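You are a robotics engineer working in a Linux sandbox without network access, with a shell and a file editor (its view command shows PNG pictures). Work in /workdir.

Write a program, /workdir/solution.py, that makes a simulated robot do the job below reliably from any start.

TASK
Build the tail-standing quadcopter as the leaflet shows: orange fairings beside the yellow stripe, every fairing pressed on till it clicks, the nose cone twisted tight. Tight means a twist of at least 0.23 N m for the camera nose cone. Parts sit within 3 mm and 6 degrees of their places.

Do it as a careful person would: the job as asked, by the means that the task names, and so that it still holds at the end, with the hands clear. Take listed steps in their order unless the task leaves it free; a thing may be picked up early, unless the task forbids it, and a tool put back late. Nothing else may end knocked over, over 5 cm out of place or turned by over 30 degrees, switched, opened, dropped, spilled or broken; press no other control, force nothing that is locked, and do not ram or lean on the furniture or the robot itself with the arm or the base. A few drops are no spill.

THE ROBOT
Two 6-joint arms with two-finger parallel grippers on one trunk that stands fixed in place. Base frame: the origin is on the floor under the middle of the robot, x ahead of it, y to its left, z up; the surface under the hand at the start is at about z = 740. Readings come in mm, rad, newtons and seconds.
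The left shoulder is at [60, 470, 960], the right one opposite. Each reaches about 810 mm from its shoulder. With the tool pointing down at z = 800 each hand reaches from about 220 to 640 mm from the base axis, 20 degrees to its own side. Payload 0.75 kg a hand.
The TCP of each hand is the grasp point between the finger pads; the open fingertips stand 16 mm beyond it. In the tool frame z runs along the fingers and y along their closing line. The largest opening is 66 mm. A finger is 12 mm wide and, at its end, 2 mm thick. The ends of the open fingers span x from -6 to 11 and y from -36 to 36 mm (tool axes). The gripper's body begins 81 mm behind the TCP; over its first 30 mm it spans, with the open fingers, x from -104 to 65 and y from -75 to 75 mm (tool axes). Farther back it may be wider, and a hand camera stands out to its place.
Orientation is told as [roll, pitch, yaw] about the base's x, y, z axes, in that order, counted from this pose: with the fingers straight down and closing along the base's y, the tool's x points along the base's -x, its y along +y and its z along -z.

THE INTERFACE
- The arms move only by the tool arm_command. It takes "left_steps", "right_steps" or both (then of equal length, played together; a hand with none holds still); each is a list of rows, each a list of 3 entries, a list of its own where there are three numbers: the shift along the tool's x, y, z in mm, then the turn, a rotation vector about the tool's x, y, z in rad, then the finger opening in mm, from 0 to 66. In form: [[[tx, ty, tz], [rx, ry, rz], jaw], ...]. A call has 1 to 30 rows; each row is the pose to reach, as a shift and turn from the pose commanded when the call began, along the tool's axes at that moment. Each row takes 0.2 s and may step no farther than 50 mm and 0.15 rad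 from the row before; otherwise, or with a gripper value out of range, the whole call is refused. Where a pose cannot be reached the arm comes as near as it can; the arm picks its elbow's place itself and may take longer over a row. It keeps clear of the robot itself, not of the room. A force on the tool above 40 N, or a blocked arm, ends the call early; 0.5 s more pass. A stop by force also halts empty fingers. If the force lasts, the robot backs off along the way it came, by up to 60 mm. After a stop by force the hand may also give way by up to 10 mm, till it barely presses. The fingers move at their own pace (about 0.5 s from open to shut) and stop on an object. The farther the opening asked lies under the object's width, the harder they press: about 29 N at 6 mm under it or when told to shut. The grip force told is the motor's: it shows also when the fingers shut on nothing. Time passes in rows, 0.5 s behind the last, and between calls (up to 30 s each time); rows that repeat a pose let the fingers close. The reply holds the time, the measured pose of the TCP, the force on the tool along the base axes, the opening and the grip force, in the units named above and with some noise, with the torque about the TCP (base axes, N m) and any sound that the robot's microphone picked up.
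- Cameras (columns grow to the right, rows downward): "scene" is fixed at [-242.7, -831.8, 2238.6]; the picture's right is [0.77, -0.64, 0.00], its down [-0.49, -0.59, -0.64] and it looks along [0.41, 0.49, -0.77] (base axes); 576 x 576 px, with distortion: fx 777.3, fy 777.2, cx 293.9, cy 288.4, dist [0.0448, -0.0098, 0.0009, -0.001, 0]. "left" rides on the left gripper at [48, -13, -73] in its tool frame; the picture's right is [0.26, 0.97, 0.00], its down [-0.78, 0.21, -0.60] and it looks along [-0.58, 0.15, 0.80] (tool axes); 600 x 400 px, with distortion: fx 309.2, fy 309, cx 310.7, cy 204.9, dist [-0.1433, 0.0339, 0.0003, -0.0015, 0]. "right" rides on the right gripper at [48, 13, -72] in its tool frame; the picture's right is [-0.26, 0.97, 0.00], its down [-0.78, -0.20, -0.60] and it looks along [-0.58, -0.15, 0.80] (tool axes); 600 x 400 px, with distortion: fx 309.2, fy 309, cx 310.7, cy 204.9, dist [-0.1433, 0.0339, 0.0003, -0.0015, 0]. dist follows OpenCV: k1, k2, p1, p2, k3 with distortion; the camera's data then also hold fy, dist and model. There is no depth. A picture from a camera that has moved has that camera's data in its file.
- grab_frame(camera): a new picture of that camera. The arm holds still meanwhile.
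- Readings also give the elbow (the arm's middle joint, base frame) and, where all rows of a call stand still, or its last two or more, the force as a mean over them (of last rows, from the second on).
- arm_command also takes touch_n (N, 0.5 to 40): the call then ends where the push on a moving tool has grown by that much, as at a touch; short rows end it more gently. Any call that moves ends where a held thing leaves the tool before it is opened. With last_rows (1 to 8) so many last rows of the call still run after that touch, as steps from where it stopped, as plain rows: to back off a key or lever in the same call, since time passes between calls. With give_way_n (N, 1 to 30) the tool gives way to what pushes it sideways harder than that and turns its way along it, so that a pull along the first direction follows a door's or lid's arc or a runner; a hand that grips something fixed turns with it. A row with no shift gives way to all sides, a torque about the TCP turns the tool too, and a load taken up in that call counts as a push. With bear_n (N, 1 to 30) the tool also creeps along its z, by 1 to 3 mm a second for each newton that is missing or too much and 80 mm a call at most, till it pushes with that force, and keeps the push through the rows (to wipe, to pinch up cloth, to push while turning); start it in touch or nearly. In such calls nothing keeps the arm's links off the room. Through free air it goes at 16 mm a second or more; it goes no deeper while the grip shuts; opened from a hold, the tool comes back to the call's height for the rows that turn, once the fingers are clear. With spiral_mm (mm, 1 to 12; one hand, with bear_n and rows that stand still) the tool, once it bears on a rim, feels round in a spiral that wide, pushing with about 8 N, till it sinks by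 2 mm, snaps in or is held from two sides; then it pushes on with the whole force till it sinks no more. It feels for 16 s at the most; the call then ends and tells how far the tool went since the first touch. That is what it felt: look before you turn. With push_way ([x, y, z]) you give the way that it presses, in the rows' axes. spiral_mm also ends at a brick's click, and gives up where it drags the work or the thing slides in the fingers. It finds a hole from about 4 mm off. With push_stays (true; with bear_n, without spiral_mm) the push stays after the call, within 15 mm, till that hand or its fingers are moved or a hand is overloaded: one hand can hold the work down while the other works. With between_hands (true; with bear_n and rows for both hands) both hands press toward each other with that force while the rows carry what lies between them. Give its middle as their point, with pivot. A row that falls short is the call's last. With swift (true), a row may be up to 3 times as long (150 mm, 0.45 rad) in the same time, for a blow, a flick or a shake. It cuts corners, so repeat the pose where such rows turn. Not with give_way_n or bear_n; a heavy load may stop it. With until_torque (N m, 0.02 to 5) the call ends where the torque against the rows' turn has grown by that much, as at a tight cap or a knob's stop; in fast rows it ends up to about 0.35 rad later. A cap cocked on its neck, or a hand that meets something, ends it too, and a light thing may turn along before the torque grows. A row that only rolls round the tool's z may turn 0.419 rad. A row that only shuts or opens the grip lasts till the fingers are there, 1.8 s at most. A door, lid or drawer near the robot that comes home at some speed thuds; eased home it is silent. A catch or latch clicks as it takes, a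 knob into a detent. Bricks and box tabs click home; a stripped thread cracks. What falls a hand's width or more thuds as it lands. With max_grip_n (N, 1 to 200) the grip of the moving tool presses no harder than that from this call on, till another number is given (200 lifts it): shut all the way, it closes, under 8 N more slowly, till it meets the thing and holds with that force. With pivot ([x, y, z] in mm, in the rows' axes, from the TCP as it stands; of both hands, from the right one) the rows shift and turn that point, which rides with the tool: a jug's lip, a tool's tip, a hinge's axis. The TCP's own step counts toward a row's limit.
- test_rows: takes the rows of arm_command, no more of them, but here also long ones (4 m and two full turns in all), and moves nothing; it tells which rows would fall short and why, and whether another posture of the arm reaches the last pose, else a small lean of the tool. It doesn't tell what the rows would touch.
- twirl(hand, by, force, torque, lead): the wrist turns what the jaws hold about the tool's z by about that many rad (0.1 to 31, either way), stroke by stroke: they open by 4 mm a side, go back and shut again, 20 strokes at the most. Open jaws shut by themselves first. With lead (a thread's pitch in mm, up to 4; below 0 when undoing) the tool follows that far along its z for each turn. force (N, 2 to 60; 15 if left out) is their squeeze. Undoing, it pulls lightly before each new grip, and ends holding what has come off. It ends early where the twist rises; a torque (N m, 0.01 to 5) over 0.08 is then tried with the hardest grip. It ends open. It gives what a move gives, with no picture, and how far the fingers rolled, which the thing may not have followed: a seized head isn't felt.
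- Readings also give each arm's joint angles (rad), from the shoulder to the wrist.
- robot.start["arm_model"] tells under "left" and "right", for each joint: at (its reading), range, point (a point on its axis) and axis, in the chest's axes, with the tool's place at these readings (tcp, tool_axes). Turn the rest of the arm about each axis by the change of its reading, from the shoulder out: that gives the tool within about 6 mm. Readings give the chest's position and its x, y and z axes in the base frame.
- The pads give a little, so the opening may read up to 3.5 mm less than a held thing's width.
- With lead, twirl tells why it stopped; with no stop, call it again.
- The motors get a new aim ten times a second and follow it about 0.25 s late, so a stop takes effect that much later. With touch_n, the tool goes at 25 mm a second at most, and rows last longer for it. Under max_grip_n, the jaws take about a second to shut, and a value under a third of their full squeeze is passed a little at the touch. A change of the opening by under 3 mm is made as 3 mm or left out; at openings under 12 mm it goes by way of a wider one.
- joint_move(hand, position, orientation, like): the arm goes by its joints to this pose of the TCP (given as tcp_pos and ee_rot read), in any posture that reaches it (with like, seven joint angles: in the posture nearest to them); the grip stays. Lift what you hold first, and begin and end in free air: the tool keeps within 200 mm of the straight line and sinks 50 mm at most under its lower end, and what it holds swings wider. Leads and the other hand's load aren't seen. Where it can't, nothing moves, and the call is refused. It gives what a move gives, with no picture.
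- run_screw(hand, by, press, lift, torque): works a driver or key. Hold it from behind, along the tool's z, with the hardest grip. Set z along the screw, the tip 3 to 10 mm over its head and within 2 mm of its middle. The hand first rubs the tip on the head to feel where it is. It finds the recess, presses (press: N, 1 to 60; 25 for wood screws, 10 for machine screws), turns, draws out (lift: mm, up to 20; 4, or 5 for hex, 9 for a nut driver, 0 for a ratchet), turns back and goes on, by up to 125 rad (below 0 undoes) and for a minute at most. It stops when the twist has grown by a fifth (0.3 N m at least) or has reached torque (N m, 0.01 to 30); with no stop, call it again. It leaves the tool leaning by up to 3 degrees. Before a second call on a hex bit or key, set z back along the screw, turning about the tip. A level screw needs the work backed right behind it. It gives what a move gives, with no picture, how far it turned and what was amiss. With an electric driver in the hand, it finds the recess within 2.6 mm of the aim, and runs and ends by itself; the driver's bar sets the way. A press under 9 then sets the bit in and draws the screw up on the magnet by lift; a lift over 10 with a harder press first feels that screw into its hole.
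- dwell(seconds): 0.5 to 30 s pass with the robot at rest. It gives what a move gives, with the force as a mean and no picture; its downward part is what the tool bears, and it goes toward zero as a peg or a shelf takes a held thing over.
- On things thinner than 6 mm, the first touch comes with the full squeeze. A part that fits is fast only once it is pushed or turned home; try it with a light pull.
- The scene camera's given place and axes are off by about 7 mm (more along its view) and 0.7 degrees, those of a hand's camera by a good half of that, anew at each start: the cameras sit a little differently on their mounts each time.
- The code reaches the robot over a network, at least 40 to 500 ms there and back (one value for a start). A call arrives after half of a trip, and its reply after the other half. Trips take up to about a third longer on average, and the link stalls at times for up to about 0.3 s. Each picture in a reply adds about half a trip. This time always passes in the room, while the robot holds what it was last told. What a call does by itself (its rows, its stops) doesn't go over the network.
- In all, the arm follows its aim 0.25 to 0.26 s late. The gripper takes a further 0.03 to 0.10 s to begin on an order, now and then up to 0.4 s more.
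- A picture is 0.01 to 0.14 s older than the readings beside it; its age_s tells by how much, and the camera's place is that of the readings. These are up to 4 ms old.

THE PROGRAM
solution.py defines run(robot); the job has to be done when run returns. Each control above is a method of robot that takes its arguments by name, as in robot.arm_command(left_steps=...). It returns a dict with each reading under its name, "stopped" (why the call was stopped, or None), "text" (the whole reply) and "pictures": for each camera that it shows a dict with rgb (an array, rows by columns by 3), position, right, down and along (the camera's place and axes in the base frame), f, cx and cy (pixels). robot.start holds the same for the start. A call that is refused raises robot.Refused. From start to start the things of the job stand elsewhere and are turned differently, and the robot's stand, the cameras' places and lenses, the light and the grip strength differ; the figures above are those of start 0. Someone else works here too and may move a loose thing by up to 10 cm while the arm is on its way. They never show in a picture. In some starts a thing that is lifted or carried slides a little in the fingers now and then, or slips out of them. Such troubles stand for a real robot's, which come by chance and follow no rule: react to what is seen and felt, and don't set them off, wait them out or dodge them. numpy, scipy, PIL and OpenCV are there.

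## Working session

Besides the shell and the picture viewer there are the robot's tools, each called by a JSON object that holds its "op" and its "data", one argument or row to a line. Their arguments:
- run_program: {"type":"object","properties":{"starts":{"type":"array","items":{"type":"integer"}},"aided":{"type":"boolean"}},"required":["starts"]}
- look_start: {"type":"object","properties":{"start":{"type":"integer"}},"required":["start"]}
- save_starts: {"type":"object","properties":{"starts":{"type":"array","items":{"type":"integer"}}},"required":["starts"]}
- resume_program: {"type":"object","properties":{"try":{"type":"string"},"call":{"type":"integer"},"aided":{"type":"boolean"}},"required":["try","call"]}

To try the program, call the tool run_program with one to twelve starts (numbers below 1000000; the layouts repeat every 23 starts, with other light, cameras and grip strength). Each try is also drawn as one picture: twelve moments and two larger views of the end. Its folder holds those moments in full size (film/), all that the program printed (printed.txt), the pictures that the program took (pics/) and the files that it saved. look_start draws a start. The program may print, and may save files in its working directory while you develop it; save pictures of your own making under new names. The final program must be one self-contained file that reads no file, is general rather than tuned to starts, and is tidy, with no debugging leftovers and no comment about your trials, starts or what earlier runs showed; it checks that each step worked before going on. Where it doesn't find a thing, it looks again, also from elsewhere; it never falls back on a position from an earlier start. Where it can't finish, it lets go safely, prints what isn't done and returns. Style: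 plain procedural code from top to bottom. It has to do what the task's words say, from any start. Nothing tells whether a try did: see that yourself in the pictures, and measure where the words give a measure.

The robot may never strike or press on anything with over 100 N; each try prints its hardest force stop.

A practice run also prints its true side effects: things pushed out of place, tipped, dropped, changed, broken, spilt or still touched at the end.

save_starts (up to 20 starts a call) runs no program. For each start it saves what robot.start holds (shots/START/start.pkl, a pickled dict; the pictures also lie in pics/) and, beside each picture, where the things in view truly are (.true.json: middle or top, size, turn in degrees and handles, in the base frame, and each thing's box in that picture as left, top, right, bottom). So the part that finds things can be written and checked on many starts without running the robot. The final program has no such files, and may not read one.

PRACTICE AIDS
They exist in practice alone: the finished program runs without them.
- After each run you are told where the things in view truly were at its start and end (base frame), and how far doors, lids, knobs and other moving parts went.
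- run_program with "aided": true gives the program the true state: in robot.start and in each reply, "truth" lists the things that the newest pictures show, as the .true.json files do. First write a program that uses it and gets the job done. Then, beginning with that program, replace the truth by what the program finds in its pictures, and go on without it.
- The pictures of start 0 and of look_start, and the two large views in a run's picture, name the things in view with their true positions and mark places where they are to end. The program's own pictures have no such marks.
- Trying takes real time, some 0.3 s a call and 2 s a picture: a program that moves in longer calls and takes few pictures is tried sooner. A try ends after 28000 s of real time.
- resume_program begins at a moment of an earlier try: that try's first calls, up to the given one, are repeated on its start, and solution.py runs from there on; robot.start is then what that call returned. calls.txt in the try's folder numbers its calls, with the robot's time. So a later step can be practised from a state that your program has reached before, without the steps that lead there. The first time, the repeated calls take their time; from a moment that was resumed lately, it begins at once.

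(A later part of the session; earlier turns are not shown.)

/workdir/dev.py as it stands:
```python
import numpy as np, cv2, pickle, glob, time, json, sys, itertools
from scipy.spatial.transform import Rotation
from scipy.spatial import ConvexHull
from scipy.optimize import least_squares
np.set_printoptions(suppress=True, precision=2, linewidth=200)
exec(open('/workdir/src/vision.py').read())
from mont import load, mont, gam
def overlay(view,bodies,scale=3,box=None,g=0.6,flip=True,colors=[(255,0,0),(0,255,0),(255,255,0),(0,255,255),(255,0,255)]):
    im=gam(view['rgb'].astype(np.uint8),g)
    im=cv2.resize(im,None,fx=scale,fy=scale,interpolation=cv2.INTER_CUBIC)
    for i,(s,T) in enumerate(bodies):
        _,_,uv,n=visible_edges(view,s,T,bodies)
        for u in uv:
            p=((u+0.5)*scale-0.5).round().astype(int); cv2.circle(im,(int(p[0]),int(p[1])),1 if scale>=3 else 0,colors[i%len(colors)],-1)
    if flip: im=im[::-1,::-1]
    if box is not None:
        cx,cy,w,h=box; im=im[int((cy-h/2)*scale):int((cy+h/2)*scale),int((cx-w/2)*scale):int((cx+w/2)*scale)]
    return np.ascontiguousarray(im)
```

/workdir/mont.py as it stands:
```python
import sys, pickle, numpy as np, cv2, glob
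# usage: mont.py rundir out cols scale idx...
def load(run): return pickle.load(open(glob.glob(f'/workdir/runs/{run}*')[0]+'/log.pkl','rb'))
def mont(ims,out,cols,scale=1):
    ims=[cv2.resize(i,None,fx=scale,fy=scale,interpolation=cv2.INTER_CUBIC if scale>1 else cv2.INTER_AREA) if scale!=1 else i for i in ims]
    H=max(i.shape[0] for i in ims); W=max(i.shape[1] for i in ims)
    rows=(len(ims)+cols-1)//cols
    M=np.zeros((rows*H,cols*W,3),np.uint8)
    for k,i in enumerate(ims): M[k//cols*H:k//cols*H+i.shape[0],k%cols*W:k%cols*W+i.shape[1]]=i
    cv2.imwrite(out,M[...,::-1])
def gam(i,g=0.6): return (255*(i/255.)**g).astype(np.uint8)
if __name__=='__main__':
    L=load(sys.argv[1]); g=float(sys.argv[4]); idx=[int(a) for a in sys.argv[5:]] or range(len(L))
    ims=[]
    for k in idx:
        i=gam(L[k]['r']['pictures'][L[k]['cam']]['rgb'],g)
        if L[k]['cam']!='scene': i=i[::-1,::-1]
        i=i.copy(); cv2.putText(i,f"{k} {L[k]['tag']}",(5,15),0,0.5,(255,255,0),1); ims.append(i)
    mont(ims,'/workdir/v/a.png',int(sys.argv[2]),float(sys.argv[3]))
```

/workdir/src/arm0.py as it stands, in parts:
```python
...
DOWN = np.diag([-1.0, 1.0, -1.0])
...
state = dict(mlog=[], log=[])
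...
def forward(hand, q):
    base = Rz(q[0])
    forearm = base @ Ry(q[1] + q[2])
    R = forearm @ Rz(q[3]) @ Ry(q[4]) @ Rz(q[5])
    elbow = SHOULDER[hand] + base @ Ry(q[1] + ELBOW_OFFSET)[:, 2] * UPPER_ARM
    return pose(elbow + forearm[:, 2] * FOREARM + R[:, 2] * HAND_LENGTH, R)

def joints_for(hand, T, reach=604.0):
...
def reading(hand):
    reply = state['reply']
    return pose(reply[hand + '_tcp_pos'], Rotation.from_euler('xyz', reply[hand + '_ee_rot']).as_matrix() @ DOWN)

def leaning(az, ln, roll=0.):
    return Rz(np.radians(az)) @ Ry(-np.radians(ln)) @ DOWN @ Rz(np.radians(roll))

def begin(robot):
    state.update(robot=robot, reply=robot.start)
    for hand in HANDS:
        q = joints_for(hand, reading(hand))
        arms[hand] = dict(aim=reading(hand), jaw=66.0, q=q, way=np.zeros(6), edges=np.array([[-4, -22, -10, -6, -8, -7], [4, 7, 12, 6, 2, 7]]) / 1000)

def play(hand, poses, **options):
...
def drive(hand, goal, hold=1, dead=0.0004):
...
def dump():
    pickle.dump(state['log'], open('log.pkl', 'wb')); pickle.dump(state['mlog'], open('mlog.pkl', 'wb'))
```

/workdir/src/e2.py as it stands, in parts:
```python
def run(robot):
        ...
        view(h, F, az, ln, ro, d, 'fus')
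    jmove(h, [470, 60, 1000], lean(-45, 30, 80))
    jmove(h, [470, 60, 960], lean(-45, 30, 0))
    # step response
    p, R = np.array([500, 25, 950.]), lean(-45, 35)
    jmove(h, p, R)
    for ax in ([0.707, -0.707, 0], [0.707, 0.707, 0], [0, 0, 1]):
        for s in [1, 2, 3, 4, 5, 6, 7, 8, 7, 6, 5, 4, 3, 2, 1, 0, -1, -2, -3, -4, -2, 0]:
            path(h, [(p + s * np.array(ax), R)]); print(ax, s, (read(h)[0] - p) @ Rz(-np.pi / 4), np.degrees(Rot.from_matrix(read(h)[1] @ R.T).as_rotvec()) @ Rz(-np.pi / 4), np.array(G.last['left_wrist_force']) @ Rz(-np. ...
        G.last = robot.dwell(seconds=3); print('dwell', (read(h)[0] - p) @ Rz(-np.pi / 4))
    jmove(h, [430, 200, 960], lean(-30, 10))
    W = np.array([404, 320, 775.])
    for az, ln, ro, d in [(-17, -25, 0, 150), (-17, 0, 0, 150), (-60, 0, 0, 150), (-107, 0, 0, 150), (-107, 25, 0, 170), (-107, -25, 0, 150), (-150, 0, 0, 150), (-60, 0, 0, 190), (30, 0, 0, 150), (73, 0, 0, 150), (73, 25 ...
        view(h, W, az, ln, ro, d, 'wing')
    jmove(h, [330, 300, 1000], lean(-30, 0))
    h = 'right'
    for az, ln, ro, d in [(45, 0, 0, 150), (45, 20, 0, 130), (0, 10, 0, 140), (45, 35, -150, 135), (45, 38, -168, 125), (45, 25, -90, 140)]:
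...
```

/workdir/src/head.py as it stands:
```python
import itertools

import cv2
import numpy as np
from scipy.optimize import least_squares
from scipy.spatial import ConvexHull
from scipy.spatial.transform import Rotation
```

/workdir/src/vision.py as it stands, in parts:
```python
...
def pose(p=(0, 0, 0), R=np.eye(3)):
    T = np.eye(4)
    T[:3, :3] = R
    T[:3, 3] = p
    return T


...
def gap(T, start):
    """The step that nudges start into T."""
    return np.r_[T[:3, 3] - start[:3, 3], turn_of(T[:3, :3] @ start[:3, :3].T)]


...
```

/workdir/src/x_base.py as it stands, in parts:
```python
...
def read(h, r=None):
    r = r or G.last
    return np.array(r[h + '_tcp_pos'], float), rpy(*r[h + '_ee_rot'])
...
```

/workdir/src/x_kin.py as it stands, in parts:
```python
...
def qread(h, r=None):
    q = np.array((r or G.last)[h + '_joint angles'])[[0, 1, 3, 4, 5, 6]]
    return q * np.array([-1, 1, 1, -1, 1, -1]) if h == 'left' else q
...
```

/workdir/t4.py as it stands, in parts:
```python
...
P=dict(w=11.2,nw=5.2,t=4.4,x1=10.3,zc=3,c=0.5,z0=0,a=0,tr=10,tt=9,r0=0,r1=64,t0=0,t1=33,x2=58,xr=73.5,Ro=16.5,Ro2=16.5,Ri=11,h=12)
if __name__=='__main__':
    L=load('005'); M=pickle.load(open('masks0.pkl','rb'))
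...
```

{"op": "run_program", "data": {
  "starts": [0,3,10],
  "aided": true
}}

```text
start 0: the program ran to its end; ended at 243 s after 247 calls; force stops 0; side effects: none; picture: runs/006_start0/film.png
truly, at the start (base frame, mm): wing middle [564.0, 131.0, 772.0], turned 19.0 degrees; wing motor middle [451.0, -175.0, 771.0], turned -38.0 degrees; wing middle [473.0, 229.0, 772.0], turned -7.0 degrees; wing motor middle [418.0, -218.0, 771.0], turned -38.0 degrees; wing middle [404.0, 320.0, 772.0], turned -17.0 degrees; wing motor middle [385.0, -260.0, 771.0], turned -38.0 degrees; wing middle [532.0, 406.0, 772.0], turned -8.0 degrees; wing motor middle [352.0, -303.0, 771.0], turned -38.0 degrees; blue battery middle [682.0, -196.0, 777.0], turned -67.0 degrees; white fairing middle [612.0, -233.0, 761.0], turned 1.0 degrees; white fairing middle [625.0, -387.0, 761.0], turned -30.0 degrees; orange fairing middle [551.0, -174.0, 761.0], turned 14.0 degrees; orange fairing middle [546.0, -271.0, 761.0], turned 6.0 degrees; camera nose cone middle [686.0, -299.0, 778.0], turned -77.0 degrees; motor stand middle [402.0, -239.0, 759.0], turned -128.0 degrees; striped fuselage middle [525.0, 0.0, 812.0], turned -90.0 degrees
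truly, at the end (base frame, mm): wing middle [564.0, 131.0, 772.0], turned 19.0 degrees; wing motor middle [451.0, -175.0, 771.0], turned -38.0 degrees; wing middle [473.0, 229.0, 772.0], turned -7.0 degrees; wing motor middle [418.0, -218.0, 771.0], turned -38.0 degrees; wing middle [404.0, 320.0, 772.0], turned -17.0 degrees; wing motor middle [385.0, -260.0, 771.0], turned -38.0 degrees; wing middle [532.0, 406.0, 772.0], turned -8.0 degrees; wing motor middle [352.0, -303.0, 771.0], turned -38.0 degrees; blue battery middle [682.0, -196.0, 777.0], turned -67.0 degrees; white fairing middle [612.0, -233.0, 761.0], turned 1.0 degrees; white fairing middle [625.0, -387.0, 761.0], turned -30.0 degrees; orange fairing middle [551.0, -174.0, 761.0], turned 14.0 degrees; orange fairing middle [546.0, -271.0, 761.0], turned 6.0 degrees; camera nose cone middle [686.0, -299.0, 778.0], turned -77.0 degrees; motor stand middle [402.0, -239.0, 759.0], turned -128.0 degrees; striped fuselage middle [525.0, 0.0, 812.0], turned -90.0 degrees
 0) [1.2 0.5 1.7] [-0.  -0.2 -1.4] [-0.  -1.1 -0.8] [-0.2 -0.5  0.5] [-0.3  1.5 -0.4] [ 0.54 -0.46 -0.23]
left (0, 0, -5) [0.5 1.3 0.1] [-0.9 -0.4 -1.9] [-0.5 -0.7 -0.3] [-0.4 -0.2  0. ] [-0.2  0.1  0.1] [ 0.01  0.01 -0.07]
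left (4, 0, 0) [-0.4  0.2  0.3] [-0.3  0.3  0. ] [ 0.8 -0.6  0.3] [-0.3  1.3 -0.2] [ 0.1 -0.7  0.3] [-0.01 -0.14 -0.34]
left (0, 0, 0) [ 0.5 -0.7  0. ] [-0.3  0.7  0.3] [0.4 0.9 0. ] [0.4 0.3 0.2] [-0.1  0.4  0. ] [ 0.2   0.14 -0.04]
left (-4, 0, 0) [-0.4  1.2 -0.1] [ 0.8 -0.5  1.3] [ 0.6 -0.5 -0.6] [ 0.1 -1.7 -0.2] [-0.3  0.6  0.7] [ 0.7  -0.72 -1.06]
left (0.7, 0.7, -1) [-0.2  0.8 -0.5] [-0.4  2.  -1.3] [-0.3  0.6  0.4] [ 1.2 -1.1  1.2] [-0.   0.2 -0.2] [-0.29  0.14  0.53]
[[ -3.28 -16.63  -2.52   9.47  -9.76   6.46]
 [  3.26   5.74   6.68  -8.27  -4.37  -9.85]]
[339.2, 341.6, 998.1] [0.0, -0.19, 0.0] 1.1000000000000085
[ 1.2  1.2  0.3  0.  -0.   0. ]
right (0, 0, 0) [0.1 0.6 0.6] [-0.2  0.2 -0.2] [-0.5 -0.1 -0.6] [-0.5 -0.2 -1.7] [-0.4 -0.1 -0.3] [-0.21  0.21 -0.1 ]
right (0, 4, 0) [ 0.8 -0.3  1.1] [-1.1  0.6 -2.3] [0.6 0.7 1.3] [ 0.3 -0.2  1.1] [-1.2 -0.6 -1.6] [-0.45  0.13  0.  ]
right (0, 0, 0) [ 1.2 -1.6  1.1] [ 1.4 -1.1  1.5] [ 0.7 -0.5  0.8] [-0.9  0.7 -0.6] [-0.7 -0.5 -0.5] [-0.4  -0.16  0.26]
right (0, -4, 0) [-0.1  1.  -0.2] [0.9 0.7 0.7] [ 0.6 -0.5  0.6] [-1.5  1.  -2.1] [0.  1.  0.7] [ 0.28 -0.03 -0.07]
right (0, 0, 0) [ 0.2 -0.8  0.9] [0.7 0.  1.2] [-1.  -0.3 -0.9] [-1.4  0.4 -1.1] [-0.2 -0.8 -0.3] [0.13 0.3  0.04]
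right (0, 0, 5) [-0.2 -0.8 -0.9] [-0.1 -0.6 -0.2] [ 0.5 -0.6  1. ] [0.2 0.4 0.1] [-0.2  0.5 -0.4] [ 0.43  0.44 -0.39]
right (0, 0, 0) [-0.1 -1.  -0.7] [-0.  -1.  -0.6] [ 0.1 -0.8  0.6] [0.  0.6 0.4] [0.1 1.1 0.2] [ 0.45 -0.02  0.04]
right (0, 0, -5) [-0.1 -0.1  0.2] [-0.2 -0.8 -0.2] [-0.   1.1  0.6] [-1.   0.1 -1.6] [-0.5  1.  -0.5] [ 0.22  0.4  -0.25]
right (4, 0, 0) [-0.1 -0.1 -0.7] [-0.4  0.1  0.3] [ 1.  -0.3  1.3] [0.4 0.8 0.8] [-0.   0.3 -0.2] [ 0.11  0.2  -0.26]
right (0, 0, 0) [ 0.8 -0.1  0.7] [0.  0.4 0.6] [-0.5 -1.3 -0.6] [ 0.4 -0.5  0.6] [0.7 0.6 0.5] [ 0.45  0.3  -0.35]
right (-4, 0, 0) [-0.1 -0.4 -0.2] [-0.1  0.1  0. ] [ 0.2 -0.2  0.5] [0.1 0.9 0.1] [-0.6  0.2 -1.1] [-0.02  0.15 -0.26]
right (0.7, 0.7, -1) [-0.  -0.3  0.4] [-0.2  0.9 -0.9] [-0.2  0.6  0.6] [-0.   0.7  0.3] [-0.3 -1.7 -0.3] [-0.3  -0.13 -0.3 ]
[[ -5.79 -20.35  -5.02  14.29  -9.13  -1.4 ]
 [  4.88   6.21   6.42   2.79  -9.35  -7.18]]
[335.6, -343.2, 993.6] [-0.007, -0.178, 0.0] 1.1999999999999886
[-0.9  -1.6  -2.5  -0.01  0.   -0.  ]

start 3: the program ran to its end; ended at 303 s after 252 calls; force stops 0; side effects: none; picture: runs/006_start3/film.png
truly, at the start (base frame, mm): wing middle [493.0, 62.0, 772.0], turned 19.0 degrees; wing motor middle [502.0, -246.0, 771.0], turned -3.0 degrees; wing middle [552.0, 133.0, 772.0], turned 7.0 degrees; wing motor middle [499.0, -300.0, 771.0], turned -3.0 degrees; wing middle [543.0, 201.0, 772.0], turned 6.0 degrees; wing motor middle [496.0, -354.0, 771.0], turned -3.0 degrees; wing middle [536.0, 310.0, 772.0], turned 7.0 degrees; wing motor middle [494.0, -408.0, 771.0], turned -3.0 degrees; blue battery middle [670.0, -306.0, 777.0], turned -26.0 degrees; white fairing middle [642.0, -232.0, 761.0], turned 27.0 degrees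; white fairing middle [604.0, -479.0, 761.0], turned -29.0 degrees; orange fairing middle [594.0, -291.0, 761.0], turned 6.0 degrees; orange fairing middle [637.0, -405.0, 761.0], turned -1.0 degrees; camera nose cone middle [742.0, -315.0, 778.0], turned -84.0 degrees; striped fuselage middle [525.0, -100.0, 812.0], turned -90.0 degrees; motor stand middle [498.0, -327.0, 759.0], turned -93.0 degrees
truly, at the end (base frame, mm): wing middle [493.0, 62.0, 772.0], turned 19.0 degrees; wing motor middle [502.0, -246.0, 771.0], turned -3.0 degrees; wing middle [552.0, 133.0, 772.0], turned 7.0 degrees; wing motor middle [499.0, -300.0, 771.0], turned -3.0 degrees; wing middle [543.0, 201.0, 772.0], turned 6.0 degrees; wing motor middle [496.0, -354.0, 771.0], turned -3.0 degrees; wing middle [536.0, 310.0, 772.0], turned 7.0 degrees; wing motor middle [494.0, -408.0, 771.0], turned -3.0 degrees; blue battery middle [670.0, -306.0, 777.0], turned -26.0 degrees; white fairing middle [642.0, -232.0, 761.0], turned 27.0 degrees; white fairing middle [604.0, -479.0, 761.0], turned -29.0 degrees; orange fairing middle [594.0, -291.0, 761.0], turned 6.0 degrees; orange fairing middle [637.0, -405.0, 761.0], turned -1.0 degrees; camera nose cone middle [742.0, -315.0, 778.0], turned -84.0 degrees; motor stand middle [498.0, -327.0, 759.0], turned -93.0 degrees; striped fuselage middle [525.0, -100.0, 812.0], turned -90.0 degrees
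 [ 0.1  0.1 -2.2] [-0.2 -0.3 -2.8] [-0.9  0.7  0.3] [ 0.2 -0.7  1.5] [ 0.7  0.5 -0.9] [-0.11  0.14  0.05]
left (0, 0, -5) [ 0.6 -0.6  2.2] [-0.1 -0.5 -0.8] [ 0.1 -0.  -0.1] [-0.1 -0.9 -0.2] [-0.2  0.1 -0.1] [0.03 0.25 0.17]
left (4, 0, 0) [-1.   1.3 -0.7] [1.1 0.7 0.5] [-0.4 -0.2 -0.1] [-0.2 -0.8 -0.2] [-0.3 -0.2 -0.2] [ 0.09 -0.1  -0.09]
left (0, 0, 0) [-0. -0. -1.] [0.2 0.3 1.7] [-0.  -0.7 -4.8] [ 0.9  2.4 -2.2] [0.  3.2 0.3] [ 0.06 -0.24 -0.13]
left (-4, 0, 0) [ 0.5 -1.1  1.1] [-0.6 -2.4  1.1] [ 0.5 -0.3  4.6] [0.8 0.1 0.5] [-0.3  0.1 -0.6] [0.04 0.15 0.13]
left (0.7, 0.7, -1) [-0.7 -0.4  1.7] [0.3 0.4 0.4] [ 0.2 -0.6  0.1] [-0.  -0.8 -0.2] [-0.2  0.5  0.1] [-0.22  0.28  0.19]
[[ -6.99 -22.05 -10.37  10.    -7.38  -5.13]
 [  4.23   9.41  12.94   1.12  -1.47  -1.28]]
[339.4, 341.5, 998.2] [0.005, -0.19, -0.007] 1.4000000000000057
[-0.2   1.   -0.8   0.01 -0.    0.  ]
right (0, 0, 0) [-1.7 -0.3  1.2] [-2.2 -0.6 -1.5] [-0.  -0.6  0.5] [1.  0.1 1.3] [ 0.3 -0.3 -1.1] [-0.24 -0.19  0.37]
right (0, 4, 0) [-1.3 -1.1 -0.7] [0.4 0.2 0.6] [-1.   1.6 -1.2] [-1.1  1.  -1.1] [-0.6 -0.4 -0.9] [ 0.52  0.48 -0.79]
right (0, 0, 0) [0.4 0.5 2.1] [0.1 0.7 2.2] [-0.3 -2.4 -0.1] [-0.5 -0.5 -0.1] [ 0.9 -0.2  0.8] [-0.04  0.12  0.03]
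right (0, -4, 0) [1.8 0.2 0.7] [1.7 0.9 1.2] [-0.  -1.7  0.5] [-0.9  0.2 -0.1] [-0.8  2.3 -1.4] [-0.18  0.08  0.44]
right (0, 0, 0) [-0.6 -0.6 -0.7] [-1.3 -0.3  0. ] [0.5 0.2 0.7] [-1.   0.3 -0.9] [ 0.5  0.4 -0.1] [ 0.27  0.08 -0.01]
right (0, 0, 5) [-0.9  0.8 -1.3] [-0.3  0.8 -0.1] [-0.4 -1.8 -0.2] [-0.4 -1.8 -0.1] [ 0.6  0.  -0.6] [ 0.31 -0.04 -0.39]
right (0, 0, 0) [0.8 0.  0.2] [-0.5  0.8 -1.5] [ 1.2 -1.5  0.2] [ 0.2 -0.9  0.6] [-0.5  1.5  0.4] [ 0.2   0.24 -0.26]
right (0, 0, -5) [-0.9 -0.  -0.4] [ 0.5  0.3 -0.7] [ 1.  -1.2  0.5] [ 0.7 -0.5  1.4] [-0.8  0.9  0.8] [-0.21 -0.02  0.53]
right (4, 0, 0) [-0.7 -0.1 -2.3] [-0.5  0.1  0. ] [-0.3  1.6  0.1] [ 1.  -0.2  1.4] [-1.  -0.6 -1.2] [-0.    0.01 -0.18]
right (0, 0, 0) [2.8 0.5 0.9] [-1.4 -0.1 -1.3] [-0.5 -1.   0.1] [ 1.1 -0.4  0.9] [ 1.  -0.3  3.4] [ 0.24 -0.16 -0.28]
right (-4, 0, 0) [-1.9  0.8 -0.6] [-2.6 -0.3 -1.2] [-0.5 -0.9 -0.9] [0.9 0.6 0.1] [-1.3  1.2 -0.3] [ 0.34  0.06 -0.03]
right (0.7, 0.7, -1) [-1.7 -0.4 -2. ] [-0.   0.7 -0.4] [1.1 0.1 1.1] [ 2.2 -0.9  1.9] [ 0.5 -1.   0.5] [ 0.31  0.25 -0.19]
[[ -4.45 -12.99 -10.07 -18.72  -1.52  19.51]
 [  7.64   6.06   4.33 -23.78  -0.55  15.09]]
[335.6, -343.5, 993.5] [-0.011, -0.18, 0.0] 1.400000000000034
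[-0.4  -1.6  -2.4  -0.01  0.01 -0.01]

start 10: the program ran to its end; ended at 298 s after 249 calls; force stops 0; side effects: none; picture: runs/006_start10/film.png
truly, at the start (base frame, mm): wing middle [599.0, 149.0, 772.0], turned 15.0 degrees; wing motor middle [427.0, -219.0, 771.0], turned -18.0 degrees; wing middle [429.0, 264.0, 772.0], turned -26.0 degrees; wing motor middle [410.0, -271.0, 771.0], turned -18.0 degrees; wing middle [612.0, 235.0, 772.0], turned 34.0 degrees; wing motor middle [394.0, -322.0, 771.0], turned -18.0 degrees; wing middle [541.0, 383.0, 772.0], turned -10.0 degrees; wing motor middle [377.0, -374.0, 771.0], turned -18.0 degrees; blue battery middle [704.0, -122.0, 777.0], turned -55.0 degrees; white fairing middle [512.0, -146.0, 761.0], turned 29.0 degrees; white fairing middle [512.0, -258.0, 761.0], turned -14.0 degrees; orange fairing middle [576.0, -147.0, 761.0], turned -14.0 degrees; orange fairing middle [585.0, -248.0, 761.0], turned 22.0 degrees; camera nose cone middle [713.0, -216.0, 778.0], turned -93.0 degrees; striped fuselage middle [525.0, 0.0, 812.0], turned -90.0 degrees; motor stand middle [402.0, -296.0, 759.0], turned -108.0 degrees
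truly, at the end (base frame, mm): wing middle [599.0, 149.0, 772.0], turned 15.0 degrees; wing motor middle [427.0, -219.0, 771.0], turned -18.0 degrees; wing middle [429.0, 264.0, 772.0], turned -26.0 degrees; wing motor middle [410.0, -271.0, 771.0], turned -18.0 degrees; wing middle [612.0, 235.0, 772.0], turned 34.0 degrees; wing motor middle [394.0, -322.0, 771.0], turned -18.0 degrees; wing middle [541.0, 383.0, 772.0], turned -10.0 degrees; wing motor middle [377.0, -374.0, 771.0], turned -18.0 degrees; blue battery middle [704.0, -122.0, 777.0], turned -55.0 degrees; white fairing middle [512.0, -146.0, 761.0], turned 29.0 degrees; white fairing middle [512.0, -258.0, 761.0], turned -14.0 degrees; orange fairing middle [576.0, -147.0, 761.0], turned -14.0 degrees; orange fairing middle [585.0, -248.0, 761.0], turned 22.0 degrees; camera nose cone middle [713.0, -216.0, 778.0], turned -93.0 degrees; motor stand middle [402.0, -296.0, 759.0], turned -108.0 degrees; striped fuselage middle [525.0, 0.0, 812.0], turned -90.0 degrees
2 -0.2 -2.9] [ 0.3 -0.   1.2] [0.5 0.3 1.5] [-1.2  0.2 -2.8] [ 0.51  0.31 -0.08]
left (0, 0, -5) [0.8 0.8 2.1] [ 0.9 -2.  -0.1] [ 0.2  0.8 -0.4] [-0.1  0.1 -0.5] [-0.9  0.5 -0.5] [-0.01 -0.14  0.06]
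left (4, 0, 0) [0.8 0.9 0.1] [ 0.6 -0.5  0.2] [-0.9 -2.  -0.7] [ 1.1 -0.1  1. ] [ 0.2 -0.6  0. ] [-0.35  0.2   0.17]
left (0, 0, 0) [ 1.2  0.4 -1.9] [0.3 0.8 0.2] [-0.9  0.9 -0.2] [-0.6  0.2 -1.4] [ 1.2 -0.6  1.4] [-0.31  0.24  0.4 ]
left (-4, 0, 0) [ 0.8 -0.   0.2] [-0.8  0.5 -1. ] [0.1 0.3 0.4] [ 0.  -1.9  0.1] [ 0.  -1.1 -1.6] [ 0.07 -0.06 -0.4 ]
left (0.7, 0.7, -1) [-0.4  0.8 -0.8] [0.3 1.  0.4] [0.6 0.6 0.8] [-0.  -0.4 -0.2] [-0.4 -2.1 -0.5] [-0.26  0.36 -0.15]
[[ -5.11 -22.29  -6.3   12.13  -6.27  -1.76]
 [  5.31   4.38  10.76   5.97  -4.01  -7.26]]
[338.8, 341.9, 997.5] [0.002, -0.19, -0.002] 1.4000000000000057
[ 0.5   2.1   0.3   0.   -0.01  0.  ]
right (0, 0, 0) [ 1.1 -0.5 -1.1] [-0.4 -1.   0.1] [-0.7  0.9 -0.4] [-0.   3.1  0. ] [-0.2  0.7  0. ] [-0.13 -0.12  0.21]
right (0, 4, 0) [-0.  -2.2  0.1] [-0.4  1.  -0.3] [-0.  -0.1  0.1] [0.8 0.1 0.6] [0.4 0.6 0.6] [ 0.08 -0.32  0.15]
right (0, 0, 0) [ 0.1 -1.8  0.3] [-0.8 -1.5 -0.1] [-0.2  0.6  0.2] [-0.7  1.6 -0.4] [0.7 0.1 2.4] [-0.14 -0.54  0.07]
right (0, -4, 0) [-1.5  0.8 -0.1] [-1.8  0.1 -1.1] [ 1.8 -0.5 -0.1] [ 2.7 -0.2  4.7] [-1.1  0.6 -1.2] [-0.15  0.27  0.26]
right (0, 0, 0) [ 2.6 -1.3  3.2] [ 2.7 -0.7  3. ] [-1.2  0.9 -1.1] [-1.4  0.8 -1.2] [-0.7 -0.3 -1.2] [-0.03  0.15  0.15]
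right (0, 0, 5) [-0.5  1.4 -2.5] [0.9 0.6 2.4] [ 0.5 -0.2 -0.9] [-0.1 -1.   0.4] [-0.7 -0.5 -0.4] [0.05 0.39 0.16]
right (0, 0, 0) [-1.7 -1.5 -1.9] [-1.4  3.2 -1.9] [-0.6 -0.5 -0.8] [ 0.1 -0.6  0.2] [ 0.5 -0.6  0.6] [-0.05 -0.2  -0.36]
right (0, 0, -5) [-0.3 -0.4  1.3] [ 0.   0.  -0.2] [0.3 1.9 1.9] [-0.7  1.4 -0.7] [ 1.  -1.4  0.7] [ 0.02 -0.45 -0.07]
right (4, 0, 0) [ 0.1 -0.9  0.2] [-0.1  0.5 -0.2] [ 0.8 -0.2  1.4] [-0.4  0.3  0.4] [ 0.3 -0.6 -0.2] [-0.11 -0.51  0.22]
right (0, 0, 0) [-0.4 -1.3  1.1] [ 0.  -0.4  1.3] [-0.   0.1 -1.6] [-0.6  0.9 -1.9] [-0.8 -1.5 -1.8] [-0.43  0.31 -0.  ]
right (-4, 0, 0) [ 2.1 -1.2  2.9] [ 0.1 -0.5  0. ] [-1.   0.5 -1. ] [-0.6  0.5 -0.6] [-0.5  0.2 -0.3] [ 0.03  0.28 -0.32]
right (0.7, 0.7, -1) [ 0.5 -0.3 -1.7] [-0.1  2.6  0.1] [-0.7  1.2 -1.1] [ 0.2 -1.   0.1] [-0.2 -1.7 -0.1] [-0.43 -0.44  0.82]
[[ -3.56 -16.82 -11.57  -6.78  -4.02  13.83]
 [  2.59   3.83   3.32 -17.71  -2.18  -2.25]]
[335.4, -343.7, 992.7] [-0.014, -0.176, 0.009] 1.3999999999999773
[-0.6  -1.6  -0.2  -0.01 -0.   -0.01]
```

```bash
cd /workdir; ls runs; cut -c1-200 runs/006_start0/printed.txt
```

```text
002_start1
004_start0
005_start0
006_start0
006_start10
006_start3
left (0, 0, 0) [0.5 0.1 3.4] [-0.6  0.5 -2.3] [-0.5  0.3 -1.5] [ 0.2 -0.3  1.9] [-0.4 -0.   1. ] [-0.01 -0.14  0.  ]
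left (0, 4, 0) [-0.6 -2.2 -1.4] [-0.1 -0.1 -0.9] [-0.8 -0.1 -0.4] [ 0.4 -0.1  0.8] [0.4 0.6 0.6] [ 0.2  -0.36 -0.26]
left (0, 0, 0) [-0.  -0.9  0.3] [ 0.9 -0.7  1.1] [-0.2 -0.  -0.1] [ 0.   1.1 -0.2] [-0.   0.3 -0.4] [ 0.12 -0.44 -0.14]
left (0, -4, 0) [ 0.4  1.1 -0.1] [-0.2 -0.3  0.1] [-0.3 -0.8  0. ] [-1.2  0.3 -0.6] [-0.  -0.3  0.4] [ 0.37 -0.37 -0.03]
left (0, 0, 0) [-0.1  0.6 -1.4] [1.2 0.1 0. ] [0.5 0.7 0.5] [0.7 0.1 1.6] [-0.4  1.  -0.1] [ 0.94 -0.81 -1.05]
left (0, 0, 5) [-0.7  0.3 -0.3] [ 0.  -0.2  1.6] [ 0.2 -0.3  0.1] [ 0.  -0.3 -0.5] [-1.2  1.6  0.5] [0.41 0.16 0.65]
left (0, 0, 0) [1.2 0.5 1.7] [-0.  -0.2 -1.4] [-0.  -1.1 -0.8] [-0.2 -0.5  0.5] [-0.3  1.5 -0.4] [ 0.54 -0.46 -0.23]
left (0, 0, -5) [0.5 1.3 0.1] [-0.9 -0.4 -1.9] [-0.5 -0.7 -0.3] [-0.4 -0.2  0. ] [-0.2  0.1  0.1] [ 0.01  0.01 -0.07]
left (4, 0, 0) [-0.4  0.2  0.3] [-0.3  0.3  0. ] [ 0.8 -0.6  0.3] [-0.3  1.3 -0.2] [ 0.1 -0.7  0.3] [-0.01 -0.14 -0.34]
left (0, 0, 0) [ 0.5 -0.7  0. ] [-0.3  0.7  0.3] [0.4 0.9 0. ] [0.4 0.3 0.2] [-0.1  0.4  0. ] [ 0.2   0.14 -0.04]
left (-4, 0, 0) [-0.4  1.2 -0.1] [ 0.8 -0.5  1.3] [ 0.6 -0.5 -0.6] [ 0.1 -1.7 -0.2] [-0.3  0.6  0.7] [ 0.7  -0.72 -1.06]
left (0.7, 0.7, -1) [-0.2  0.8 -0.5] [-0.4  2.  -1.3] [-0.3  0.6  0.4] [ 1.2 -1.1  1.2] [-0.   0.2 -0.2] [-0.29  0.14  0.53]
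[[ -3.28 -16.63  -2.52   9.47  -9.76   6.46]
 [  3.26   5.74   6.68  -8.27  -4.37  -9.85]]
[339.2, 341.6, 998.1] [0.0, -0.19, 0.0] 1.1000000000000085
[ 1.2  1.2  0.3  0.  -0.   0. ]
right (0, 0, 0) [0.1 0.6 0.6] [-0.2  0.2 -0.2] [-0.5 -0.1 -0.6] [-0.5 -0.2 -1.7] [-0.4 -0.1 -0.3] [-0.21  0.21 -0.1 ]
right (0, 4, 0) [ 0.8 -0.3  1.1] [-1.1  0.6 -2.3] [0.6 0.7 1.3] [ 0.3 -0.2  1.1] [-1.2 -0.6 -1.6] [-0.45  0.13  0.  ]
right (0, 0, 0) [ 1.2 -1.6  1.1] [ 1.4 -1.1  1.5] [ 0.7 -0.5  0.8] [-0.9  0.7 -0.6] [-0.7 -0.5 -0.5] [-0.4  -0.16  0.26]
right (0, -4, 0) [-0.1  1.  -0.2] [0.9 0.7 0.7] [ 0.6 -0.5  0.6] [-1.5  1.  -2.1] [0.  1.  0.7] [ 0.28 -0.03 -0.07]
right (0, 0, 0) [ 0.2 -0.8  0.9] [0.7 0.  1.2] [-1.  -0.3 -0.9] [-1.4  0.4 -1.1] [-0.2 -0.8 -0.3] [0.13 0.3  0.04]
right (0, 0, 5) [-0.2 -0.8 -0.9] [-0.1 -0.6 -0.2] [ 0.5 -0.6  1. ] [0.2 0.4 0.1] [-0.2  0.5 -0.4] [ 0.43  0.44 -0.39]
right (0, 0, 0) [-0.1 -1.  -0.7] [-0.  -1.  -0.6] [ 0.1 -0.8  0.6] [0.  0.6 0.4] [0.1 1.1 0.2] [ 0.45 -0.02  0.04]
right (0, 0, -5) [-0.1 -0.1  0.2] [-0.2 -0.8 -0.2] [-0.   1.1  0.6] [-1.   0.1 -1.6] [-0.5  1.  -0.5] [ 0.22  0.4  -0.25]
right (4, 0, 0) [-0.1 -0.1 -0.7] [-0.4  0.1  0.3] [ 1.  -0.3  1.3] [0.4 0.8 0.8] [-0.   0.3 -0.2] [ 0.11  0.2  -0.26]
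right (0, 0, 0) [ 0.8 -0.1  0.7] [0.  0.4 0.6] [-0.5 -1.3 -0.6] [ 0.4 -0.5  0.6] [0.7 0.6 0.5] [ 0.45  0.3  -0.35]
right (-4, 0, 0) [-0.1 -0.4 -0.2] [-0.1  0.1  0. ] [ 0.2 -0.2  0.5] [0.1 0.9 0.1] [-0.6  0.2 -1.1] [-0.02  0.15 -0.26]
right (0.7, 0.7, -1) [-0.  -0.3  0.4] [-0.2  0.9 -0.9] [-0.2  0.6  0.6] [-0.   0.7  0.3] [-0.3 -1.7 -0.3] [-0.3  -0.13 -0.3 ]
[[ -5.79 -20.35  -5.02  14.29  -9.13  -1.4 ]
 [  4.88   6.21   6.42   2.79  -9.35  -7.18]]
[335.6, -343.2, 993.6] [-0.007, -0.178, 0.0] 1.1999999999999886
[-0.9  -1.6  -2.5  -0.01  0.   -0.  ]
```

```bash
cd /workdir; python3 -c "import matplotlib; print(matplotlib.__version__)"; cat > t6.py <<'EOF'
from dev import *
exec(open('src/arm0.py').read())
def rd(h,r): return pose(r[h+'_tcp_pos'],Rotation.from_euler('xyz',r[h+'_ee_rot']).as_matrix()@DOWN)
def jac(h,q):
    T=forward(h,q); return np.array([gap(forward(h,q+1e-5*e),T)/1e-5 for e in np.eye(6)]).T
def qread(h,r):
    q=np.array(r[h+'_joint angles'])[[0,1,3,4,5,6]]; return q*np.array([-1,1,1,-1,1,-1]) if h=='left' else q
def plot(panels,cols,out='v/a.png',W=420,H=330):
    ims=[]
    for title,series in panels:
        im=np.full((H,W,3),255,np.uint8); X=np.concatenate([s[0] for s in series]); Y=np.concatenate([s[1] for s in series])
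        x0,x1,y0,y1=X.min(),X.max(),Y.min(),Y.max(); f=lambda x,y:(int(30+(x-x0)/(x1-x0+1e-9)*(W-40)),int(H-20-(y-y0)/(y1-y0+1e-9)*(H-40)))
        cv2.line(im,f(x0,0),f(x1,0),(200,200,200)); cv2.line(im,f(0,y0),f(0,y1),(200,200,200))
        for s,c in zip(series,[(220,0,0),(0,150,0),(0,0,230),(0,0,0),(230,140,0),(160,0,160)]):
            for x,y in zip(s[0],s[1]): cv2.circle(im,f(x,y),2,c,-1)
            if len(s)>2: cv2.polylines(im,[np.array([f(x,y) for x,y in zip(s[0],s[1])])],False,c)
        cv2.putText(im,f'{title} x[{x0:.1f},{x1:.1f}] y[{y0:.1f},{y1:.1f}]',(5,14),0,0.45,(0,0,0),1); ims.append(im)
    mont(ims,out,cols)
if __name__=='__main__':
    PA=[[] for j in range(6)]; PB=[[] for j in range(6)]
    for run,h in [('006_start0','left'),('006_start0','right'),('006_start10','left')]:
        ML=[m for m in pickle.load(open(f'runs/{run}/mlog.pkl','rb')) if m['h']==h]
        D=[]
        for a,b in zip(ML,ML[1:]):
            if 'e' not in b or np.abs(b['e']).max()>0.04: continue
            q0=joints_for(h,rd(h,a['r'])); q1=joints_for(h,rd(h,b['r'])); qc=joints_for(h,b['cmd'],605.8)
            J=jac(h,q1); tau=J.T@np.r_[np.array(b['r'][h+'_wrist_force'])/1000,b['r'][h+'_moment']]
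            D.append((qc-q0,q1-q0,qc-q1,tau/1000))
        D=np.array(D)*1000
        for j in range(6): PA[j].append((D[:,0,j],D[:,1,j])); PB[j].append((D[:,2,j],D[:,3,j]))
    plot([(f'j{j} moved vs cmd-q0',PA[j]) for j in range(6)]+[(f'j{j} tau vs lag',PB[j]) for j in range(6)],3)
EOF
python3 t6.py
```

```text
Traceback (most recent call last):
  File "<string>", line 1, in <module>
    import matplotlib; print(matplotlib.__version__)
    ^^^^^^^^^^^^^^^^^
ModuleNotFoundError: No module named 'matplotlib'
```

View /workdir/v/a.png

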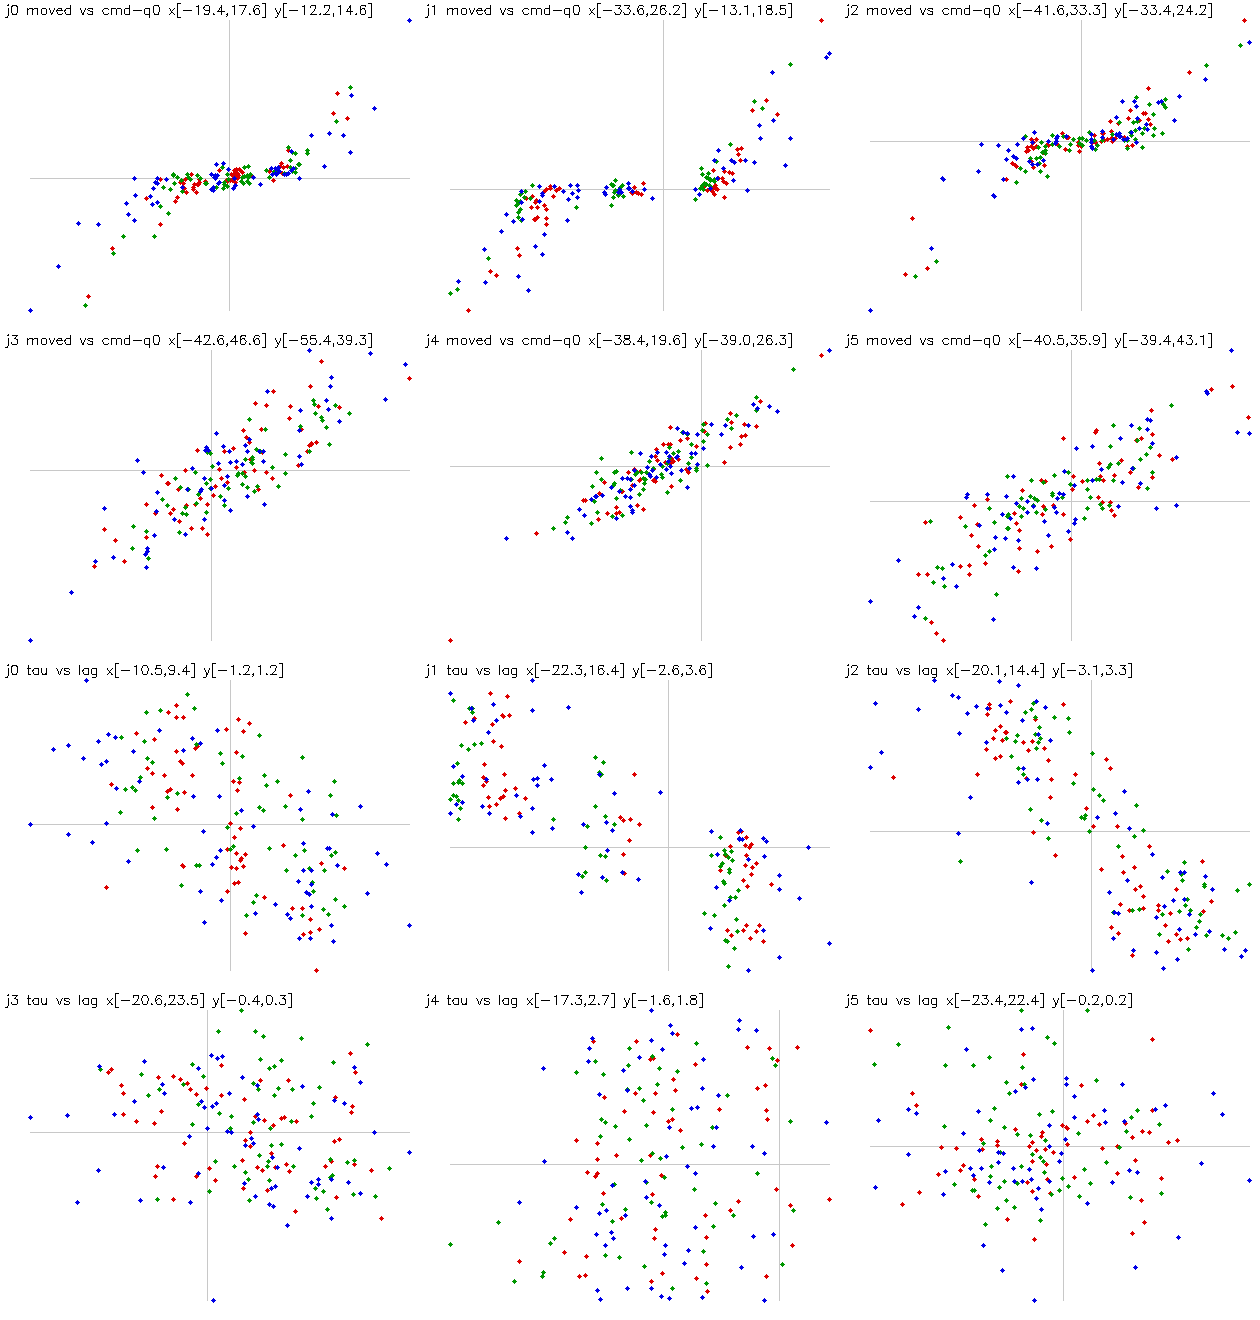

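```bash
cd /workdir
cat > src/e4.py <<'EOF'
def run(robot):
    begin(robot)
    drive('right', pose([330, -400, 1010], leaning(20, 10)))
    h = 'left'
    T = pose([480, 45, 950], leaning(-45, 40)); drive(h, T); q = joints_for(h, T)
    for j, st in enumerate([0.7, 1.5, 1.5, 1, 1, 1]):
        for k in list(range(1, 16)) + list(range(14, -21, -1)) + [-10, 0]:
            play(h, [forward(h, q + np.eye(6)[j] * st * k / 1000)]); state['mlog'][-1]['tag'] = j
    dump()
EOF
cat src/head.py src/vision.py src/arm0.py src/e4.py > solution.py; cat > t7.py <<'EOF'
from t6 import *
ML=pickle.load(open(glob.glob('runs/007*')[0]+'/mlog.pkl','rb')); h='left'; Pn=[]
q0=joints_for(h,ML[-1]['cmd'])
for j in range(6):
    M=[m for m in ML if m.get('tag')==j]
    C=np.array([joints_for(h,m['cmd'])-q0 for m in M])*1000; Q=np.array([joints_for(h,rd(h,m['r']))-q0 for m in M])*1000; Q2=np.array([qread(h,m['r'])-q0 for m in M])*1000
    Pn.append((f'j{j}',[(C[:,j],Q[:,j],1),(C[:,j],Q2[:,j],1)]))
    print(j,Q.std(0),Q2.std(0))
plot(Pn,3,W=520,H=420)
EOF
```

```text
(no output)
```

{"op": "run_program", "data": {
  "starts": [0]
}}

```text
start 0: the program ran to its end; ended at 243 s after 314 calls; force stops 0; side effects: none; picture: runs/007_start0/film.png
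truly, at the start (base frame, mm): wing middle [564.0, 131.0, 772.0], turned 19.0 degrees; wing motor middle [451.0, -175.0, 771.0], turned -38.0 degrees; wing middle [473.0, 229.0, 772.0], turned -7.0 degrees; wing motor middle [418.0, -218.0, 771.0], turned -38.0 degrees; wing middle [404.0, 320.0, 772.0], turned -17.0 degrees; wing motor middle [385.0, -260.0, 771.0], turned -38.0 degrees; wing middle [532.0, 406.0, 772.0], turned -8.0 degrees; wing motor middle [352.0, -303.0, 771.0], turned -38.0 degrees; blue battery middle [682.0, -196.0, 777.0], turned -67.0 degrees; white fairing middle [612.0, -233.0, 761.0], turned 1.0 degrees; white fairing middle [625.0, -387.0, 761.0], turned -30.0 degrees; orange fairing middle [551.0, -174.0, 761.0], turned 14.0 degrees; orange fairing middle [546.0, -271.0, 761.0], turned 6.0 degrees; camera nose cone middle [686.0, -299.0, 778.0], turned -77.0 degrees; motor stand middle [402.0, -239.0, 759.0], turned -128.0 degrees; striped fuselage middle [525.0, 0.0, 812.0], turned -90.0 degrees
truly, at the end (base frame, mm): wing middle [564.0, 131.0, 772.0], turned 19.0 degrees; wing motor middle [451.0, -175.0, 771.0], turned -38.0 degrees; wing middle [473.0, 229.0, 772.0], turned -7.0 degrees; wing motor middle [418.0, -218.0, 771.0], turned -38.0 degrees; wing middle [404.0, 320.0, 772.0], turned -17.0 degrees; wing motor middle [385.0, -260.0, 771.0], turned -38.0 degrees; wing middle [532.0, 406.0, 772.0], turned -8.0 degrees; wing motor middle [352.0, -303.0, 771.0], turned -38.0 degrees; blue battery middle [682.0, -196.0, 777.0], turned -67.0 degrees; white fairing middle [612.0, -233.0, 761.0], turned 1.0 degrees; white fairing middle [625.0, -387.0, 761.0], turned -30.0 degrees; orange fairing middle [551.0, -174.0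, 761.0], turned 14.0 degrees; orange fairing middle [546.0, -271.0, 761.0], turned 6.0 degrees; camera nose cone middle [686.0, -299.0, 778.0], turned -77.0 degrees; striped fuselage middle [525.0, 0.0, 812.0], turned -90.0 degrees; motor stand middle [402.0, -239.0, 759.0], turned -128.0 degrees
```

```bash
cd /workdir; python3 t7.py
```

```text
0 [4.24 0.41 2.08 4.78 4.16 4.36] [4.19 0.   2.21 4.2  3.93 3.91]
1 [0.71 8.69 1.3  4.37 4.56 3.72] [0.76 8.58 0.48 3.84 4.18 3.12]
2 [ 0.49  1.83 14.05  6.54  4.73  6.54] [ 0.    1.85 14.36  5.31  4.58  5.49]
3 [0.29 0.77 1.39 9.88 1.65 4.02] [0.   0.96 0.61 9.89 1.05 3.2 ]
4 [ 0.38  0.55  1.23  4.87 10.12  4.47] [ 0.    0.    1.08  4.89 10.31  4.36]
5 [ 0.41  0.33  1.16  5.52  2.27 13.84] [ 0.    0.    0.96  4.95  2.35 12.89]
```

View /workdir/v/a.png

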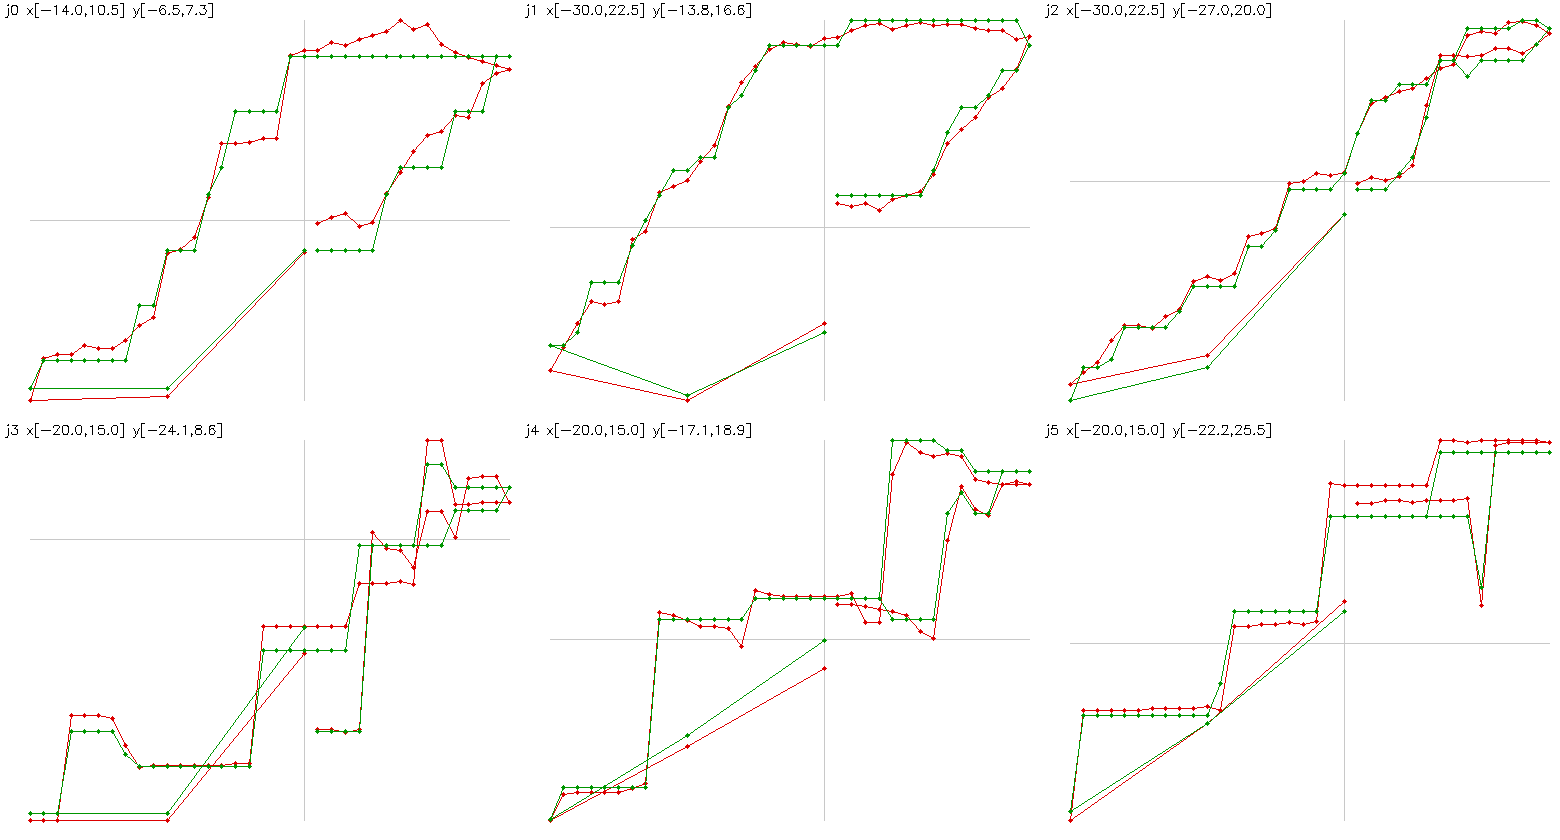

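```bash
cd /workdir; cat > t7b.py <<'EOF'
from t6 import *
ML=pickle.load(open(glob.glob('runs/007*')[0]+'/mlog.pkl','rb')); h='left'; Pn=[]
q0=joints_for(h,ML[-1]['cmd']); T0=ML[-1]['cmd']
M=[m for m in ML if 'tag' in m]
C=np.array([joints_for(h,m['cmd'])-q0 for m in M])*1000; Q=np.array([joints_for(h,rd(h,m['r']))-q0 for m in M])*1000
t=np.arange(len(M))
E=np.array([gap(rd(h,m['r']),m['cmd']) for m in M]); E[:,:3]=E[:,:3]@Rz(-np.pi/4); E[:,3:]=E[:,3:]@Rz(-np.pi/4)*1000
plot([(f'j{j}',[(t,Q[:,j],1),(t,C[:,j],1)]) for j in range(6)]+[('pos err',[(t,E[:,k],1) for k in range(3)]),('rot err',[(t,E[:,k],1) for k in range(3,6)])],2,W=950,H=260)
EOF
python3 t7b.py
```

```text
(no output)
```

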